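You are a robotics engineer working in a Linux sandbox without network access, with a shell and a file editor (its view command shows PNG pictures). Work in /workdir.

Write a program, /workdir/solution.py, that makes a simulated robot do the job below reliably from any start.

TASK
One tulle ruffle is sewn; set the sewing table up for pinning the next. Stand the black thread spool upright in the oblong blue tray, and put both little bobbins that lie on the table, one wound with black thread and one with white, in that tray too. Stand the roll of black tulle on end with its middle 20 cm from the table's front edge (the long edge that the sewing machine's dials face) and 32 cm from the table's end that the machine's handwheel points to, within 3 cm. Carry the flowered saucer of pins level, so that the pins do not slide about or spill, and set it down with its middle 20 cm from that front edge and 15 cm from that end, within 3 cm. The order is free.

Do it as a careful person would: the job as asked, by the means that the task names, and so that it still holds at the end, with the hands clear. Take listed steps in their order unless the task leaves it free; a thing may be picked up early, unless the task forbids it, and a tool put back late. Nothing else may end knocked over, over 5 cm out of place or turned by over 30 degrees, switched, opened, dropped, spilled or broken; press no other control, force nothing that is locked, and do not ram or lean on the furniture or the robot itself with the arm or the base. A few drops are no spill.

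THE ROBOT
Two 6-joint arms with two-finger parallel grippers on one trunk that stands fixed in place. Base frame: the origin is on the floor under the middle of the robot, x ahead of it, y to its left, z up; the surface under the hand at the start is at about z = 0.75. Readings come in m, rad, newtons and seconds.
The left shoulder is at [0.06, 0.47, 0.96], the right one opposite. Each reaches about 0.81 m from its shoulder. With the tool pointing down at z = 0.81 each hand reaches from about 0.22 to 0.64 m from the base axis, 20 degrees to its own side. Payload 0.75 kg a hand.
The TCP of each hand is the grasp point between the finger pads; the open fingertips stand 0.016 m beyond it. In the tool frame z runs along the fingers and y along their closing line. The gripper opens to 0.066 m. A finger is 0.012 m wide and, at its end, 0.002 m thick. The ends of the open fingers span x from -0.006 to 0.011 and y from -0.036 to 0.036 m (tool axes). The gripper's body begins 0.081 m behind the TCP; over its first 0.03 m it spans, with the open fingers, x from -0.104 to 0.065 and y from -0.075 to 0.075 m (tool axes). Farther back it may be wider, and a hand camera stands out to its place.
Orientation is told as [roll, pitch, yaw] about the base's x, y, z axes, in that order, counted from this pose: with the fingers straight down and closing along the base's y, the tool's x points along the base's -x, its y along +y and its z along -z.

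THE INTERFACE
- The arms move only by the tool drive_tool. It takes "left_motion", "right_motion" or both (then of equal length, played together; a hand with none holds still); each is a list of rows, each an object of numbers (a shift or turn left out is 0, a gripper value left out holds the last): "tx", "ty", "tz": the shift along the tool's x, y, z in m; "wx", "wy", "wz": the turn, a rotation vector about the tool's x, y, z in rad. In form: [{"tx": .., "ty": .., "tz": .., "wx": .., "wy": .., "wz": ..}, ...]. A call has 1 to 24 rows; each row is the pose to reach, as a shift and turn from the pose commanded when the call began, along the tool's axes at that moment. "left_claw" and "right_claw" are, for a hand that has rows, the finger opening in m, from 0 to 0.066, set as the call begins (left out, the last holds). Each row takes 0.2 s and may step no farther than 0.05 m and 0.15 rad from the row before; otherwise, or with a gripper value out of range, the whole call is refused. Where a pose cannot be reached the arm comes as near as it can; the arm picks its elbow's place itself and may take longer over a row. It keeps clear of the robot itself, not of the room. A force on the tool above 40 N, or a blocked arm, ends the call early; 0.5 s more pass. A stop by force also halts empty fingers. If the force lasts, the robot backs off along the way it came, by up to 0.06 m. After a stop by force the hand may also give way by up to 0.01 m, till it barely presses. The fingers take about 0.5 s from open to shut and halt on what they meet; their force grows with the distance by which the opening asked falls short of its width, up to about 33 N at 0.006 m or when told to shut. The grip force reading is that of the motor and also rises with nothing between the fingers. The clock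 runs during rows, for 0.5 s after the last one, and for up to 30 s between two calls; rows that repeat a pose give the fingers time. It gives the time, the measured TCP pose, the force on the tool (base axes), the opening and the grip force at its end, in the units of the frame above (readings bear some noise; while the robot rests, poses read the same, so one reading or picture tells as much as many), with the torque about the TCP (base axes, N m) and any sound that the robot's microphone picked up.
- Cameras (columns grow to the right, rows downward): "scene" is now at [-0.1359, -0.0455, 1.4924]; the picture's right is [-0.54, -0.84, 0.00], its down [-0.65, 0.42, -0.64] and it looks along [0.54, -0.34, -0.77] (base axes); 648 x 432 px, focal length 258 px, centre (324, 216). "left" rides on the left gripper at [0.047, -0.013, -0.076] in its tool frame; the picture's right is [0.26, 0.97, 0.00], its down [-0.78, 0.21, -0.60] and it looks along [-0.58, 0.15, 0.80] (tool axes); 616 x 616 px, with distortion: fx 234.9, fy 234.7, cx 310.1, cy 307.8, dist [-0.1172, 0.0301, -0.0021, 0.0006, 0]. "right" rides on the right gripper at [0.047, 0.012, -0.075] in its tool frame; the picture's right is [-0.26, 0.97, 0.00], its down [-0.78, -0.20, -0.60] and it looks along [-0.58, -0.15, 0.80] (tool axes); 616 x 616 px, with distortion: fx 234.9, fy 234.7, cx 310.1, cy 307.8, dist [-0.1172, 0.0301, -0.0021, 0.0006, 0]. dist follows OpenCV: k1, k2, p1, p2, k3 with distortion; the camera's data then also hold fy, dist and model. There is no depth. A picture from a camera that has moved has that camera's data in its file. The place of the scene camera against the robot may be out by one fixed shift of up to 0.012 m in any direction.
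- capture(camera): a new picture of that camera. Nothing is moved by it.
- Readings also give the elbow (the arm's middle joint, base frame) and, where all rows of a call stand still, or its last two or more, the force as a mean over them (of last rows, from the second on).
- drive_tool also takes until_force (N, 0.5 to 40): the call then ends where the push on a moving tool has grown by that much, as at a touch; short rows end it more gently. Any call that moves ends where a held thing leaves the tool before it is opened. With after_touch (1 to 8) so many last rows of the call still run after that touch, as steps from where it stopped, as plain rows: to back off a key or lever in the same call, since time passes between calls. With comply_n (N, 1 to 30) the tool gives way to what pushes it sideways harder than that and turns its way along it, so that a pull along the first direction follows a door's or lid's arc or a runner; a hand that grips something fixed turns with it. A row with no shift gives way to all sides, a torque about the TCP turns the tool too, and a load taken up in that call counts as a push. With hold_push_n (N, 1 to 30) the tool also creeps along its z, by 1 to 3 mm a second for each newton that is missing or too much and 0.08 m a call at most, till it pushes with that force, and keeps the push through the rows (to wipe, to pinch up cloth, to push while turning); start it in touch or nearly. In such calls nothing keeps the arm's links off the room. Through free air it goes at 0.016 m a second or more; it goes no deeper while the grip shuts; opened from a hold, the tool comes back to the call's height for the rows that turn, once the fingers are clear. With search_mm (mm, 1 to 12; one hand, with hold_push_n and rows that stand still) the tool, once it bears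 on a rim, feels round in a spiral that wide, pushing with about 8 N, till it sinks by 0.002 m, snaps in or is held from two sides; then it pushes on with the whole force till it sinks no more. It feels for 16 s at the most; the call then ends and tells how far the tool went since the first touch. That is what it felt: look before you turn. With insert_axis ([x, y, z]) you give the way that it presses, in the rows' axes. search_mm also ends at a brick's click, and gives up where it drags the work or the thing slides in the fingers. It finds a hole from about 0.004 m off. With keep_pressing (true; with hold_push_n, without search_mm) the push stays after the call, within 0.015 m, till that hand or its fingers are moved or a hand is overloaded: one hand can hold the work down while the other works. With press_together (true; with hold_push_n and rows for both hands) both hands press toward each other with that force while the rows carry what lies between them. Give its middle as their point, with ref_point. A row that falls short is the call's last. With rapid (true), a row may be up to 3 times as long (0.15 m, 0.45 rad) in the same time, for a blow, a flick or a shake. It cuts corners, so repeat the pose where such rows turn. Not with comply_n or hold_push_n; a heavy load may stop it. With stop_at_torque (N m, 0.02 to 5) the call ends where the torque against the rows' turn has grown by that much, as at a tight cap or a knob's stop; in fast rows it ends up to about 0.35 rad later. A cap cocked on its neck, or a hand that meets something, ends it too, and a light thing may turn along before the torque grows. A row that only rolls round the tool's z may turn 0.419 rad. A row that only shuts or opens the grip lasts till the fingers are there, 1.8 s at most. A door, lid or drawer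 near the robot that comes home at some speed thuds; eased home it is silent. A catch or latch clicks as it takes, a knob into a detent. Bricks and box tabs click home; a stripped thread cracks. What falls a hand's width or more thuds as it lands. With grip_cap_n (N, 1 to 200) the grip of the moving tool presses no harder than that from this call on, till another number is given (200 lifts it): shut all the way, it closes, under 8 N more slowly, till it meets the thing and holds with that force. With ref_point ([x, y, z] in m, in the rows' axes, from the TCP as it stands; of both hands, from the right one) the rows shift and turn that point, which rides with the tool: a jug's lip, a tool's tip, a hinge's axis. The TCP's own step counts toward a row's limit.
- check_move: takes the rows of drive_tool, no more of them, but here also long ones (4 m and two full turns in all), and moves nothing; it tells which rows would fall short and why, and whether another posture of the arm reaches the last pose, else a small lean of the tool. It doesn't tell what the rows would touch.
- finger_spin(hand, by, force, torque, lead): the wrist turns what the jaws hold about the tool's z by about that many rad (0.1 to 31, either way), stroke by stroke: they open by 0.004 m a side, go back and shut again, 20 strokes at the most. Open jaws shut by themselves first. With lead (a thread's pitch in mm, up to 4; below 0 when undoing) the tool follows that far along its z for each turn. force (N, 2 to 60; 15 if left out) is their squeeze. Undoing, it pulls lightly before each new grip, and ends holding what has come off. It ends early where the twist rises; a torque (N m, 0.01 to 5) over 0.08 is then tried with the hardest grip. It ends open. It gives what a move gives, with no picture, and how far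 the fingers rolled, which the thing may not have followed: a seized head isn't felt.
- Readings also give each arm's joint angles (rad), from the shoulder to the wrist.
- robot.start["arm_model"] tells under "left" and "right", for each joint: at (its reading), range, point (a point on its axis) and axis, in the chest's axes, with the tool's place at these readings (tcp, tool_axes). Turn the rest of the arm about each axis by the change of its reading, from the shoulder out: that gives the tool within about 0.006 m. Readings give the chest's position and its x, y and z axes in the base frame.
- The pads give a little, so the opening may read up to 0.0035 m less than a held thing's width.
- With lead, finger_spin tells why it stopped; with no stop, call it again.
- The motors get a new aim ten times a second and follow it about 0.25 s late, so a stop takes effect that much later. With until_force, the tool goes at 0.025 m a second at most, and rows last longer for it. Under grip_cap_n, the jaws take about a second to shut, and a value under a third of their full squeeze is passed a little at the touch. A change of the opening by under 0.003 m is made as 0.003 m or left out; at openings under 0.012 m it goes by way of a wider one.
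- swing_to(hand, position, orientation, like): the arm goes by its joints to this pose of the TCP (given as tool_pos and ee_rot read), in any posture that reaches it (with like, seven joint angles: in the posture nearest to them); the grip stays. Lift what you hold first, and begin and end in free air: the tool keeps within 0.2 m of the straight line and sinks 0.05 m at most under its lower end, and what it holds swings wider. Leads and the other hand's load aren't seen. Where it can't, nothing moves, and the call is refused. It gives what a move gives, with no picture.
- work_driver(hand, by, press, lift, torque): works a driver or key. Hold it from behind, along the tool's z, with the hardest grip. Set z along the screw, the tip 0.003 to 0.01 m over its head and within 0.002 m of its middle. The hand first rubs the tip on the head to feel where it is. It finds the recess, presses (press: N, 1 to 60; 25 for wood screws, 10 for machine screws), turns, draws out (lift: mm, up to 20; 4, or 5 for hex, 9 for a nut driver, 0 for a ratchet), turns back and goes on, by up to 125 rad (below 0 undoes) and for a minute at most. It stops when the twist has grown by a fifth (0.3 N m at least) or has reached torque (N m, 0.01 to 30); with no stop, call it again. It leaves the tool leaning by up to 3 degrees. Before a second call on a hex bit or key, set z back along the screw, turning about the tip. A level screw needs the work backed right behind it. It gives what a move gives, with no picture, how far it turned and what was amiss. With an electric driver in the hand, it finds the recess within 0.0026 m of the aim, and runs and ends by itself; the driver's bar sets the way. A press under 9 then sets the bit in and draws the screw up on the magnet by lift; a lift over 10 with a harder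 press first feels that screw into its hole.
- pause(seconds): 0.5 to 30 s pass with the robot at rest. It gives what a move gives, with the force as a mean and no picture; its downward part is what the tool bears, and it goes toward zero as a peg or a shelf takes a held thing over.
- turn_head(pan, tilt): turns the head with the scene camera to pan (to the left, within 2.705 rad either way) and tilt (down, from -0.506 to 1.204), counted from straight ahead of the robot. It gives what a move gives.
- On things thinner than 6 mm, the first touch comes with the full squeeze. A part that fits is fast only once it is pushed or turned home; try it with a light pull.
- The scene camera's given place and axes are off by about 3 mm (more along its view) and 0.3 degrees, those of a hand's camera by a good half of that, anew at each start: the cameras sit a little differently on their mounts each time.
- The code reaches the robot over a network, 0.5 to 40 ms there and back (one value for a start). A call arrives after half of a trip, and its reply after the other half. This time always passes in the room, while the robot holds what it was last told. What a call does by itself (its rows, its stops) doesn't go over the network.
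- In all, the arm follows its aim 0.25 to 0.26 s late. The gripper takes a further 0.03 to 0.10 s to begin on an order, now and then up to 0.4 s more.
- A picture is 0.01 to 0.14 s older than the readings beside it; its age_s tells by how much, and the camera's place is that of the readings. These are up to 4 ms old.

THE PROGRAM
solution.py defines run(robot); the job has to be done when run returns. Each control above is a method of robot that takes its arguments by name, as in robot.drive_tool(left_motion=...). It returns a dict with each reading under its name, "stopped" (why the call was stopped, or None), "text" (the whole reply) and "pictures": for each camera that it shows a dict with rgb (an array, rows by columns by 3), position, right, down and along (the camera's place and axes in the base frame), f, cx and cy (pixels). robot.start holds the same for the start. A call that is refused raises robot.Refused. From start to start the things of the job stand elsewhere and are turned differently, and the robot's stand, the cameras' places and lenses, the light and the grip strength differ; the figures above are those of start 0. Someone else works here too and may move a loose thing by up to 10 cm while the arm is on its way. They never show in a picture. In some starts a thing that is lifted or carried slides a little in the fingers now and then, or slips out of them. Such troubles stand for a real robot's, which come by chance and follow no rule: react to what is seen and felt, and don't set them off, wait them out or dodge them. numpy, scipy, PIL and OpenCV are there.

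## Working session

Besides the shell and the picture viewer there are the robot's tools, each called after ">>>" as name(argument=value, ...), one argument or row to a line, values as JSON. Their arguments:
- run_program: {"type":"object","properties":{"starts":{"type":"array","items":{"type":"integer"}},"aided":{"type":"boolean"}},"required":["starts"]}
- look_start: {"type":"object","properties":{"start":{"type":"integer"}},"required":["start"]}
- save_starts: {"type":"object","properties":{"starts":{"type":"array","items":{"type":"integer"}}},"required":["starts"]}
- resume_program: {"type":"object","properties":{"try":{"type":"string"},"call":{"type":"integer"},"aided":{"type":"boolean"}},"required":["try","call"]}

Start 0 reads:
clock: 0.0
left_tool_pos: [0.3537, 0.0086, 0.9536]
left_ee_rot: [0.014, 0.007, -0.002]
left_wrist_force: [0.2, -1.2, 0.4]
left_ft_torque: [0.08, 0.07, -0.04]
left_gripper_width: 0.066
left_finger_force: 0.0
left_joint angles: [1.004, 0.764, 0.0, 0.747, 0.0, 1.648, 1.002]
left_elbow: [0.195, 0.259, 1.1349]
right_tool_pos: [0.3421, -0.4302, 1.0102]
right_ee_rot: [0.0, 0.007, 0.0]
right_wrist_force: [-0.9, -0.4, -0.4]
right_ft_torque: [-0.04, 0.04, -0.02]
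right_gripper_width: 0.066
right_finger_force: 0.1
right_joint angles: [0.141, -0.223, 0.0, 1.983, 0.0, 1.391, 0.14]
right_elbow: [0.051, -0.4709, 1.266]
chest position: [-0.0, 0.0, 0.9598]
chest axes: [[1.0, -0.0002, 0.0], [0.0002, 1.0, 0.0], [0.0, 0.0, 1.0]]
head pan, tilt: [-0.569, 0.878]
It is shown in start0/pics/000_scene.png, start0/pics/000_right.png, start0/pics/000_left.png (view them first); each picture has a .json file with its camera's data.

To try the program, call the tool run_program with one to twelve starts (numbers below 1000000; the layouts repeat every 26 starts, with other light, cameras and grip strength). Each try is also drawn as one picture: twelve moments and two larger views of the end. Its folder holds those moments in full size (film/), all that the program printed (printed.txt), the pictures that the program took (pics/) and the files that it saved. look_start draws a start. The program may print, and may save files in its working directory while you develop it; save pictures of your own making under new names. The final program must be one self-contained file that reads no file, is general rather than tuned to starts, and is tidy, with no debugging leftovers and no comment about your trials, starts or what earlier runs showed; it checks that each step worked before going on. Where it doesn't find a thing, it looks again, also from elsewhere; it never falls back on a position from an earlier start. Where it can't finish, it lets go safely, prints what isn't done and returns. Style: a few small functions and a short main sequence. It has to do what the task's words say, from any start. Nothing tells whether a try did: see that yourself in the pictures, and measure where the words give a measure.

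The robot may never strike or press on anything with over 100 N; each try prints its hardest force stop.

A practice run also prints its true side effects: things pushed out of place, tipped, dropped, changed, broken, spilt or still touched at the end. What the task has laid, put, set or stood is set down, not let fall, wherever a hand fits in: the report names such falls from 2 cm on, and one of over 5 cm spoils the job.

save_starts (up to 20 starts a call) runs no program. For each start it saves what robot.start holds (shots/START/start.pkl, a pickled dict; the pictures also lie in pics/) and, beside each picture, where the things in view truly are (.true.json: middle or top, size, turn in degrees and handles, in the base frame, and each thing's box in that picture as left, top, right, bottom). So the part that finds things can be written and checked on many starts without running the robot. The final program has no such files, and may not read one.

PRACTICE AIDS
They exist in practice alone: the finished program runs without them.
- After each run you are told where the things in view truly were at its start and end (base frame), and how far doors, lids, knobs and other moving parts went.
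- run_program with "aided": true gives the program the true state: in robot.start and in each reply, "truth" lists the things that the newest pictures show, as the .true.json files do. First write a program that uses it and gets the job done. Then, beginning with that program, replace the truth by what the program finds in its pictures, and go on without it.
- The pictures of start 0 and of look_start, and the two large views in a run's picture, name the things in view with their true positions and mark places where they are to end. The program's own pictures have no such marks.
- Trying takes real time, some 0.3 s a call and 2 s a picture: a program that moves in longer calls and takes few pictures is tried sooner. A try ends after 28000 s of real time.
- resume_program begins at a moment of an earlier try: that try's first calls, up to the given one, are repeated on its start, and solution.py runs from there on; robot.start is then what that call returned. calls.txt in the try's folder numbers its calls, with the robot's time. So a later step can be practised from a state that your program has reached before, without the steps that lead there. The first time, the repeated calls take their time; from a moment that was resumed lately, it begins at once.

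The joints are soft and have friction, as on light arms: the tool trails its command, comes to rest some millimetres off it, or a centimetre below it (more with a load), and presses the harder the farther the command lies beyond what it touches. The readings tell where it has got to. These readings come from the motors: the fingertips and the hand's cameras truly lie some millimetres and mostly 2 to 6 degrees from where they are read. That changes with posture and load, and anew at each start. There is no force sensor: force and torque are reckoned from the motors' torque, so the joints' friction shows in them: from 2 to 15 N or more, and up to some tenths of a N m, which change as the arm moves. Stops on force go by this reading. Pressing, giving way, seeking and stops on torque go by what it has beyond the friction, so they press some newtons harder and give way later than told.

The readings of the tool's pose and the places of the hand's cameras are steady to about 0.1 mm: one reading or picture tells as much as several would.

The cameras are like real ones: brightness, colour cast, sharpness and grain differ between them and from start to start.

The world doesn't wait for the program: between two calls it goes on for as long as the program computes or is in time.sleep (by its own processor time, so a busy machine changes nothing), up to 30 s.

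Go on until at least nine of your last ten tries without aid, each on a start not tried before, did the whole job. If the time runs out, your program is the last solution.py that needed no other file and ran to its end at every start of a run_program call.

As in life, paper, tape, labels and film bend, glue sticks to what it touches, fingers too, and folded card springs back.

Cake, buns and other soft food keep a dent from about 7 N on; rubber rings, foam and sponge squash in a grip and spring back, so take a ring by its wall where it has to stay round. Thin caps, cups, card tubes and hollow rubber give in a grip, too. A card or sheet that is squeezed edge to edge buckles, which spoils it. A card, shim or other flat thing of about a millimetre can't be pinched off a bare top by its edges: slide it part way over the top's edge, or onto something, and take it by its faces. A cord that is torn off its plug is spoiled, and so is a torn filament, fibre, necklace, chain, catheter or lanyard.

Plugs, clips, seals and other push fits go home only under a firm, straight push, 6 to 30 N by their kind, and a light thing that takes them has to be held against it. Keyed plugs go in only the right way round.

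```bash
cd /workdir; ls -laR . | head -50; for f in start0/pics/*.json; do echo $f; cat $f; echo; done; nproc; free -g; python3 -c "import cv2, scipy, numpy; print(cv2.__version__, scipy.__version__, numpy.__version__)"; pip list 2>/dev/null
```

```text
.:
total 16
drwxr-xr-x  4 agent agent 4096 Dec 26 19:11 .
drwxr-xr-x 22 root  root  4096 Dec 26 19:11 ..
drwxr-xr-x  2 agent agent 4096 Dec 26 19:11 pics
drwxr-xr-x  3 agent agent 4096 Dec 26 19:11 start0

./pics:
total 8
drwxr-xr-x 2 agent agent 4096 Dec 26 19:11 .
drwxr-xr-x 4 agent agent 4096 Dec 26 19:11 ..

./start0:
total 12
drwxr-xr-x 3 agent agent 4096 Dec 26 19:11 .
drwxr-xr-x 4 agent agent 4096 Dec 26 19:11 ..
drwxr-xr-x 2 agent agent 4096 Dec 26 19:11 pics

./start0/pics:
total 1392
drwxr-xr-x 2 agent agent   4096 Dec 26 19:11 .
drwxr-xr-x 3 agent agent   4096 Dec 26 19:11 ..
-rw-r--r-- 1 agent agent    274 Jan  1  1970 000_left.json
-rw-r--r-- 1 agent agent 424568 Jan  1  1970 000_left.png
-rw-r--r-- 1 agent agent    277 Jan  1  1970 000_right.json
-rw-r--r-- 1 agent agent 494368 Jan  1  1970 000_right.png
-rw-r--r-- 1 agent agent    200 Jan  1  1970 000_scene.json
-rw-r--r-- 1 agent agent 480504 Jan  1  1970 000_scene.png
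start0/pics/000_left.json
{"position": [0.307, -0.0046, 1.03], "right": [-0.2534, 0.9672, 0.0148], "down": [0.7797, 0.1952, 0.5949], "along": [0.5725, 0.1622, -0.8037], "f": 234.9, "cx": 310.1, "cy": 307.8, "fy": 234.7, "dist": [-0.1172, 0.0301, -0.0021, 0.0006, 0], "model": "radial", "age_s": 0.05}
start0/pics/000_right.json
{"position": [0.2963, -0.4175, 1.0861], "right": [0.256, 0.9667, -0.0013], "down": [0.7786, -0.2053, 0.593], "along": [0.573, -0.1528, -0.8052], "f": 234.9, "cx": 310.1, "cy": 307.8, "fy": 234.7, "dist": [-0.1172, 0.0301, -0.0021, 0.0006, 0], "model": "radial", "age_s": 0.033}
start0/pics/000_scene.json
{"position": [-0.1359, -0.0455, 1.4924], "right": [-0.5396, -0.8419, 0.0], "down": [-0.648, 0.4153, -0.6385], "along": [0.5376, -0.3445, -0.7696], "f": 258.0, "cx": 324.0, "cy": 216.0, "age_s": 0.038}
2
               total        used        free      shared  buff/cache   available
Mem:               3           0           3           0           0           3
Swap:              0           0           0
4.12.0 1.16.1 2.3.5
```

View /workdir/start0/pics/000_scene.png

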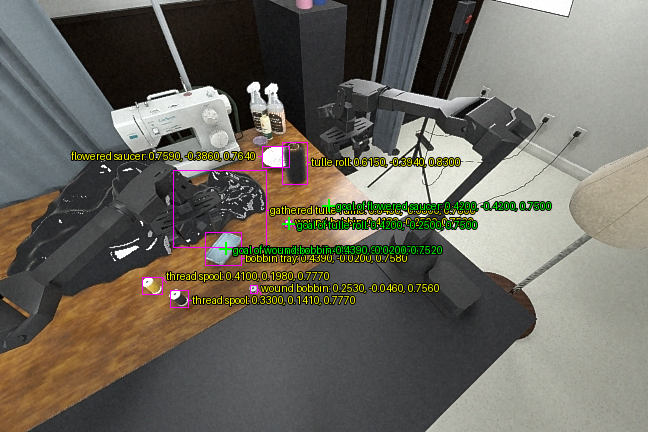

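View /workdir/start0/pics/000_right.png

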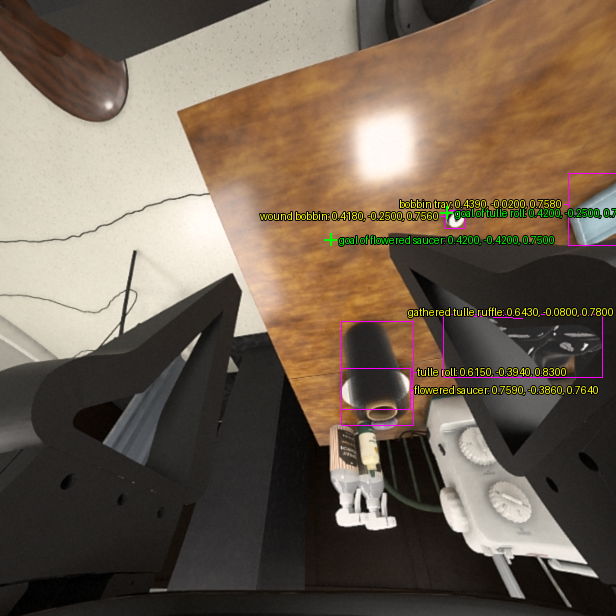

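View /workdir/start0/pics/000_left.png

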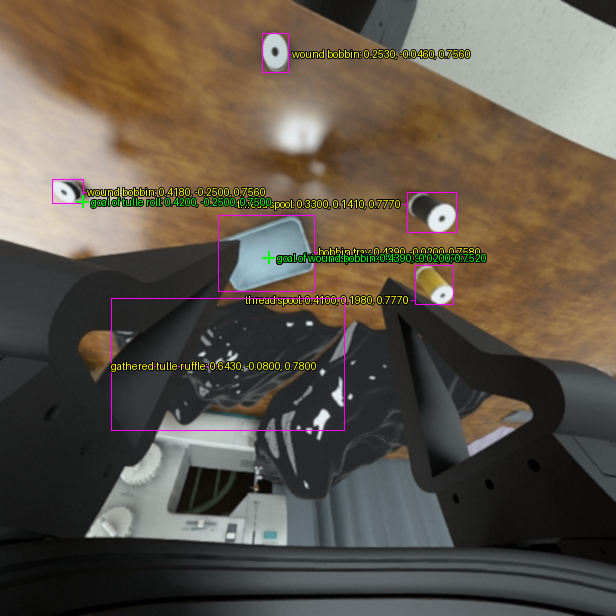

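>>> save_starts(
  starts=[0,1,2,3,4,5,6,7,8,9,10,11,12,13,14,15,16,17,18,19],
)

```text
shots/0: start.pkl, pics/000_scene.true.json, pics/000_right.true.json, pics/000_left.true.json
shots/1: start.pkl, pics/000_scene.true.json, pics/000_right.true.json, pics/000_left.true.json
shots/2: start.pkl, pics/000_scene.true.json, pics/000_right.true.json, pics/000_left.true.json
shots/3: start.pkl, pics/000_scene.true.json, pics/000_right.true.json, pics/000_left.true.json
shots/4: start.pkl, pics/000_scene.true.json, pics/000_right.true.json, pics/000_left.true.json
shots/5: start.pkl, pics/000_scene.true.json, pics/000_right.true.json, pics/000_left.true.json
shots/6: start.pkl, pics/000_scene.true.json, pics/000_right.true.json, pics/000_left.true.json
shots/7: start.pkl, pics/000_scene.true.json, pics/000_right.true.json, pics/000_left.true.json
shots/8: start.pkl, pics/000_scene.true.json, pics/000_right.true.json, pics/000_left.true.json
shots/9: start.pkl, pics/000_scene.true.json, pics/000_right.true.json, pics/000_left.true.json
shots/10: start.pkl, pics/000_scene.true.json, pics/000_right.true.json, pics/000_left.true.json
shots/11: start.pkl, pics/000_scene.true.json, pics/000_right.true.json, pics/000_left.true.json
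shots/12: start.pkl, pics/000_scene.true.json, pics/000_right.true.json, pics/000_left.true.json
shots/13: start.pkl, pics/000_scene.true.json, pics/000_right.true.json, pics/000_left.true.json
shots/14: start.pkl, pics/000_scene.true.json, pics/000_right.true.json, pics/000_left.true.json
shots/15: start.pkl, pics/000_scene.true.json, pics/000_right.true.json, pics/000_left.true.json
shots/16: start.pkl, pics/000_scene.true.json, pics/000_right.true.json, pics/000_left.true.json
shots/17: start.pkl, pics/000_scene.true.json, pics/000_right.true.json, pics/000_left.true.json
shots/18: start.pkl, pics/000_scene.true.json, pics/000_right.true.json, pics/000_left.true.json
shots/19: start.pkl, pics/000_scene.true.json, pics/000_right.true.json, pics/000_left.true.json
```

```bash
cd /workdir; ls shots/0 shots/0/pics; cat shots/0/pics/*.true.json; python3 -c "
import pickle
d=pickle.load(open('shots/0/start.pkl','rb'))
for k,v in d.items():
    if k=='pictures':
        for c,p in v.items(): print(c,{a:(b if a!='rgb' else b.shape) for a,b in p.items()})
    else: print(k,repr(v))
"
```

```text
shots/0:
pics
start.pkl

shots/0/pics:
000_left.json
000_left.png
000_left.true.json
000_right.json
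000_right.png
000_right.true.json
000_scene.json
000_scene.png
000_scene.true.json
{"time_s": 0.0, "things": [{"name": "thread spool", "centre": [0.33, 0.141, 0.777], "size": [0.027, 0.027, 0.055], "yaw": -8.0, "tilt": 0, "foot_top_z": [0.75, 0.805], "box": [407, 192, 456, 232]}, {"name": "bobbin tray", "top": [0.439, -0.02, 0.752], "size": [0.062, 0.102], "yaw": 34.0}, {"name": "wound bobbin", "centre": [0.418, -0.25, 0.756], "size": [0.02, 0.02, 0.012], "yaw": -112.0, "tilt": 0, "foot_top_z": [0.75, 0.762], "box": [52, 179, 83, 203]}, {"name": "wound bobbin", "centre": [0.253, -0.046, 0.756], "size": [0.02, 0.02, 0.012], "yaw": -179.0, "tilt": 0, "foot_top_z": [0.75, 0.762], "box": [262, 33, 288, 72]}, {"name": "tulle roll", "centre": [0.615, -0.394, 0.83], "size": [0.086, 0.084, 0.16], "yaw": -14.0, "tilt": 0, "foot_top_z": [0.75, 0.91]}, {"name": "sewing table front strip", "top": [0.36, 0.248, 0.75], "size": [1.56, 0.25], "yaw": -90.0}, {"name": "flowered saucer", "centre": [0.759, -0.386, 0.764], "size": [0.148, 0.148, 0.028], "yaw": -89.0, "tilt": 0, "foot_top_z": [0.75, 0.778]}, {"name": "bobbin tray", "centre": [0.439, -0.02, 0.758], "size": [0.07, 0.11, 0.016], "yaw": 34.0, "tilt": 0, "foot_top_z": [0.75, 0.766], "box": [218, 215, 314, 291]}, {"name": "thread spool", "centre": [0.41, 0.198, 0.777], "size": [0.027, 0.027, 0.055], "yaw": -90.0, "tilt": 0, "foot_top_z": [0.75, 0.805], "box": [415, 265, 453, 304]}, {"name": "gathered tulle ruffle", "centre": [0.643, -0.08, 0.78], "corners": [[0.792, 0.019, 0.751], [0.528, 0.123, 0.751], [0.518, -0.205, 0.751], [0.759, -0.222, 0.751]], "top_z": 0.853, "own_corners": [[0.597, -0.168, 0.751], [0.604, 0.008, 0.786], [0.604, 0.018, 0.812], [0.596, -0.14, 0.816]], "lies_open": 0.44, "box": [111, 298, 344, 430]}]}{"time_s":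 0.0, "things": [{"name": "thread spool", "centre": [0.33, 0.141, 0.777], "size": [0.027, 0.027, 0.055], "yaw": -8.0, "tilt": 0, "foot_top_z": [0.75, 0.805]}, {"name": "bobbin tray", "top": [0.439, -0.02, 0.752], "size": [0.062, 0.102], "yaw": 34.0}, {"name": "wound bobbin", "centre": [0.418, -0.25, 0.756], "size": [0.02, 0.02, 0.012], "yaw": -112.0, "tilt": 0, "foot_top_z": [0.75, 0.762], "box": [445, 210, 464, 228]}, {"name": "wound bobbin", "centre": [0.253, -0.046, 0.756], "size": [0.02, 0.02, 0.012], "yaw": -179.0, "tilt": 0, "foot_top_z": [0.75, 0.762]}, {"name": "tulle roll", "centre": [0.615, -0.394, 0.83], "size": [0.086, 0.084, 0.16], "yaw": -14.0, "tilt": 0, "foot_top_z": [0.75, 0.91], "box": [341, 321, 413, 425]}, {"name": "sewing table front strip", "top": [0.36, 0.248, 0.75], "size": [1.56, 0.25], "yaw": -90.0}, {"name": "flowered saucer", "centre": [0.759, -0.386, 0.764], "size": [0.148, 0.148, 0.028], "yaw": -89.0, "tilt": 0, "foot_top_z": [0.75, 0.778], "box": [341, 368, 410, 409]}, {"name": "bobbin tray", "centre": [0.439, -0.02, 0.758], "size": [0.07, 0.11, 0.016], "yaw": 34.0, "tilt": 0, "foot_top_z": [0.75, 0.766], "box": [568, 173, 632, 245]}, {"name": "thread spool", "centre": [0.41, 0.198, 0.777], "size": [0.027, 0.027, 0.055], "yaw": -90.0, "tilt": 0, "foot_top_z": [0.75, 0.805]}, {"name": "gathered tulle ruffle", "centre": [0.643, -0.08, 0.78], "corners": [[0.792, 0.019, 0.751], [0.528, 0.123, 0.751], [0.518, -0.205, 0.751], [0.759, -0.222, 0.751]], "top_z": 0.853, "own_corners": [[0.597, -0.168, 0.751], [0.604, 0.008, 0.786], [0.604, 0.018, 0.812], [0.596, -0.14, 0.816]], "lies_open": 0.44, "box": [443, 314, 602, 377]}]}{"time_s": 0.0, "things": [{"name": "thread spool", "centre": [0.33, 0.141, 0.777], "size": [0.027, 0.027, 0.055], "yaw": -8.0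, "tilt": 0, "foot_top_z": [0.75, 0.805], "box": [170, 290, 188, 307]}, {"name": "bobbin tray", "top": [0.439, -0.02, 0.752], "size": [0.062, 0.102], "yaw": 34.0}, {"name": "wound bobbin", "centre": [0.418, -0.25, 0.756], "size": [0.02, 0.02, 0.012], "yaw": -112.0, "tilt": 0, "foot_top_z": [0.75, 0.762], "box": [285, 220, 291, 226]}, {"name": "wound bobbin", "centre": [0.253, -0.046, 0.756], "size": [0.02, 0.02, 0.012], "yaw": -179.0, "tilt": 0, "foot_top_z": [0.75, 0.762], "box": [250, 285, 257, 293]}, {"name": "tulle roll", "centre": [0.615, -0.394, 0.83], "size": [0.086, 0.084, 0.16], "yaw": -14.0, "tilt": 0, "foot_top_z": [0.75, 0.91], "box": [282, 142, 307, 184]}, {"name": "sewing table front strip", "top": [0.36, 0.248, 0.75], "size": [1.56, 0.25], "yaw": -90.0}, {"name": "flowered saucer", "centre": [0.759, -0.386, 0.764], "size": [0.148, 0.148, 0.028], "yaw": -89.0, "tilt": 0, "foot_top_z": [0.75, 0.778], "box": [262, 146, 289, 167]}, {"name": "bobbin tray", "centre": [0.439, -0.02, 0.758], "size": [0.07, 0.11, 0.016], "yaw": 34.0, "tilt": 0, "foot_top_z": [0.75, 0.766], "box": [205, 232, 241, 265]}, {"name": "thread spool", "centre": [0.41, 0.198, 0.777], "size": [0.027, 0.027, 0.055], "yaw": -90.0, "tilt": 0, "foot_top_z": [0.75, 0.805], "box": [142, 277, 162, 294]}, {"name": "gathered tulle ruffle", "centre": [0.643, -0.08, 0.78], "corners": [[0.792, 0.019, 0.751], [0.528, 0.123, 0.751], [0.518, -0.205, 0.751], [0.759, -0.222, 0.751]], "top_z": 0.853, "own_corners": [[0.597, -0.168, 0.751], [0.604, 0.008, 0.786], [0.604, 0.018, 0.812], [0.596, -0.14, 0.816]], "lies_open": 0.44, "box": [173, 170, 266, 247]}]}stopped None
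text 'clock: 0.0\nleft_tool_pos: [0.3537, 0.0086, 0.9536]\nleft_ee_rot: [0.014, 0.007, -0.002]\nleft_wrist_force: [0.2, -1.2, 0.4]\nleft_ft_torque: [0.08, 0.07, -0.04]\nleft_gripper_width: 0.066\nleft_finger_force: 0.0\nleft_joint angles: [1.004, 0.764, 0.0, 0.747, 0.0, 1.648, 1.002]\nleft_elbow: [0.195, 0.259, 1.1349]\nright_tool_pos: [0.3421, -0.4302, 1.0102]\nright_ee_rot: [0.0, 0.007, 0.0]\nright_wrist_force: [-0.9, -0.4, -0.4]\nright_ft_torque: [-0.04, 0.04, -0.02]\nright_gripper_width: 0.066\nright_finger_force: 0.1\nright_joint angles: [0.141, -0.223, 0.0, 1.983, 0.0, 1.391, 0.14]\nright_elbow: [0.051, -0.4709, 1.266]\nchest position: [-0.0, 0.0, 0.9598]\nchest axes: [[1.0, -0.0002, 0.0], [0.0002, 1.0, 0.0], [0.0, 0.0, 1.0]]\nhead pan, tilt: [-0.569, 0.878]'
clock 0.0
left_tool_pos [0.3537, 0.0086, 0.9536]
left_ee_rot [0.014, 0.007, -0.002]
left_wrist_force [0.2, -1.2, 0.4]
left_ft_torque [0.08, 0.07, -0.04]
left_gripper_width 0.066
left_finger_force 0.0
left_joint angles [1.004, 0.764, 0.0, 0.747, 0.0, 1.648, 1.002]
left_elbow [0.195, 0.259, 1.1349]
right_tool_pos [0.3421, -0.4302, 1.0102]
right_ee_rot [0.0, 0.007, 0.0]
right_wrist_force [-0.9, -0.4, -0.4]
right_ft_torque [-0.04, 0.04, -0.02]
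right_gripper_width 0.066
right_finger_force 0.1
right_joint angles [0.141, -0.223, 0.0, 1.983, 0.0, 1.391, 0.14]
right_elbow [0.051, -0.4709, 1.266]
chest position [-0.0, 0.0, 0.9598]
chest axes [[1.0, -0.0002, 0.0], [0.0002, 1.0, 0.0], [0.0, 0.0, 1.0]]
head pan, tilt [-0.569, 0.878]
scene {'position': array([-0.1359, -0.0455,  1.4924]), 'right': array([-0.5396, -0.8419,  0.    ]), 'down': array([-0.648 ,  0.4153, -0.6385]), 'along': array([ 0.5376, -0.3445, -0.7696]), 'f': 258.0, 'cx': 324.0, 'cy': 216.0, 'age_s': 0.038, 'rgb': (432, 648, 3)}
right {'position': array([ 0.2963, -0.4175,  1.0861]), 'right': array([ 0.256 ,  0.9667, -0.0013]), 'down': array([ 0.7786, -0.2053,  0.593 ]), 'along': array([ 0.573 , -0.1528, -0.8052]), 'f': 234.9, 'cx': 310.1, 'cy': 307.8, 'fy': 234.7, 'dist': array([-0.1172,  0.0301, -0.0021,  0.0006,  0.    ]), 'model': 'radial', 'age_s': 0.033, 'rgb': (616, 616, 3)}
left {'position': array([ 0.307 , -0.0046,  1.03  ]), 'right': array([-0.2534,  0.9672,  0.0148]), 'down': array([0.7797, 0.1952, 0.5949]), 'along': array([ 0.5725,  0.1622, -0.8037]), 'f': 234.9, 'cx': 310.1, 'cy': 307.8, 'fy': 234.7, 'dist': array([-0.1172,  0.0301, -0.0021,  0.0006,  0.    ]), 'model': 'radial', 'age_s': 0.05, 'rgb': (616, 616, 3)}
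arm_model {'left': {'at': [1.00426, 0.76428, 0.0, 0.74648, -0.00017, 1.64689, 1.0013], 'range': [[-3.05433, 3.05433], [-1.81514, 1.22173], [0.0, 0.0], [0.03491, 3.10669], [-3.05433, 3.05433], [-1.8326, 2.19911], [-3.05433, 3.05433]], 'point': [[0.06, 0.47, -0.0481], [0.06, 0.47, 0.0], [0.06, 0.47, 0.0], [0.1945, 0.2586, 0.1754], [0.3017, 0.0901, 0.1874], [0.3552, 0.0059, 0.1934], [0.3544, 0.0073, 0.0886]], 'axis': [[0.0, 0.0, -1.0], [0.8437, 0.5368, 0.0], [0.0, 0.0, 0.0], [0.8437, 0.5368, 0.0], [-0.5358, 0.8422, -0.06], [0.8437, 0.5368, 0.0002], [0.0084, -0.0137, 0.9999]], 'slides': [False, False, False, False, False, False, False], 'tcp': [0.3536, 0.0086, -0.0064], 'tool_axes': [[-1.0, 0.002, 0.0076], [0.0021, 0.9999, 0.0136], [-0.0076, 0.0137, -0.9999]]}, 'right': {'at': [0.14067, -0.22393, 0.0, 1.982, 0.00052, 1.39103, 0.1391], 'range': [[-3.05433, 3.05433], [-1.81514, 1.22173], [0.0, 0.0], [0.03491, 3.10669], [-3.05433, 3.05433], [-1.8326, 2.19911], [-3.05433, 3.05433]], 'point': [[0.06, -0.47, -0.048], [0.06, -0.47, 0.0], [0.06, -0.47, 0.0], [0.0515, -0.4712, 0.3057], [0.2461, -0.4436, 0.2685], [0.3434, -0.4299, 0.2499], [0.3426, -0.4299, 0.1452]], 'axis': [[0.0, 0.0, 1.0], [-0.1403, 0.9901, 0.0], [0.0, 0.0, 0.0], [-0.1403, 0.9901, 0.0], [0.9728, 0.1378, -0.1861], [-0.1401, 0.9901, 0.0006], [-0.0074, -0.0005, -1.0]], 'slides': [False, False, False, False, False, False, False], 'tcp': [0.342, -0.43, 0.0502], 'tool_axes': [[-1.0, -0.0007, 0.0066], [-0.0007, 1.0, -0.0005], [-0.0066, -0.0005, -1.0]]}}
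```

>>> save_starts(
  starts=[20,21,22,23,24,25,26,27,28,29,30,31,32,33,34,35,36,37,38,39],
)

```text
shots/20: start.pkl, pics/000_scene.true.json, pics/000_right.true.json, pics/000_left.true.json
shots/21: start.pkl, pics/000_scene.true.json, pics/000_right.true.json, pics/000_left.true.json
shots/22: start.pkl, pics/000_scene.true.json, pics/000_right.true.json, pics/000_left.true.json
shots/23: start.pkl, pics/000_scene.true.json, pics/000_right.true.json, pics/000_left.true.json
shots/24: start.pkl, pics/000_scene.true.json, pics/000_right.true.json, pics/000_left.true.json
shots/25: start.pkl, pics/000_scene.true.json, pics/000_right.true.json, pics/000_left.true.json
shots/26: start.pkl, pics/000_scene.true.json, pics/000_right.true.json, pics/000_left.true.json
shots/27: start.pkl, pics/000_scene.true.json, pics/000_right.true.json, pics/000_left.true.json
shots/28: start.pkl, pics/000_scene.true.json, pics/000_right.true.json, pics/000_left.true.json
shots/29: start.pkl, pics/000_scene.true.json, pics/000_right.true.json, pics/000_left.true.json
shots/30: start.pkl, pics/000_scene.true.json, pics/000_right.true.json, pics/000_left.true.json
shots/31: start.pkl, pics/000_scene.true.json, pics/000_right.true.json, pics/000_left.true.json
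shots/32: start.pkl, pics/000_scene.true.json, pics/000_right.true.json, pics/000_left.true.json
shots/33: start.pkl, pics/000_scene.true.json, pics/000_right.true.json, pics/000_left.true.json
shots/34: start.pkl, pics/000_scene.true.json, pics/000_right.true.json, pics/000_left.true.json
shots/35: start.pkl, pics/000_scene.true.json, pics/000_right.true.json, pics/000_left.true.json
shots/36: start.pkl, pics/000_scene.true.json, pics/000_right.true.json, pics/000_left.true.json
shots/37: start.pkl, pics/000_scene.true.json, pics/000_right.true.json, pics/000_left.true.json
shots/38: start.pkl, pics/000_scene.true.json, pics/000_right.true.json, pics/000_left.true.json
shots/39: start.pkl, pics/000_scene.true.json, pics/000_right.true.json, pics/000_left.true.json
```

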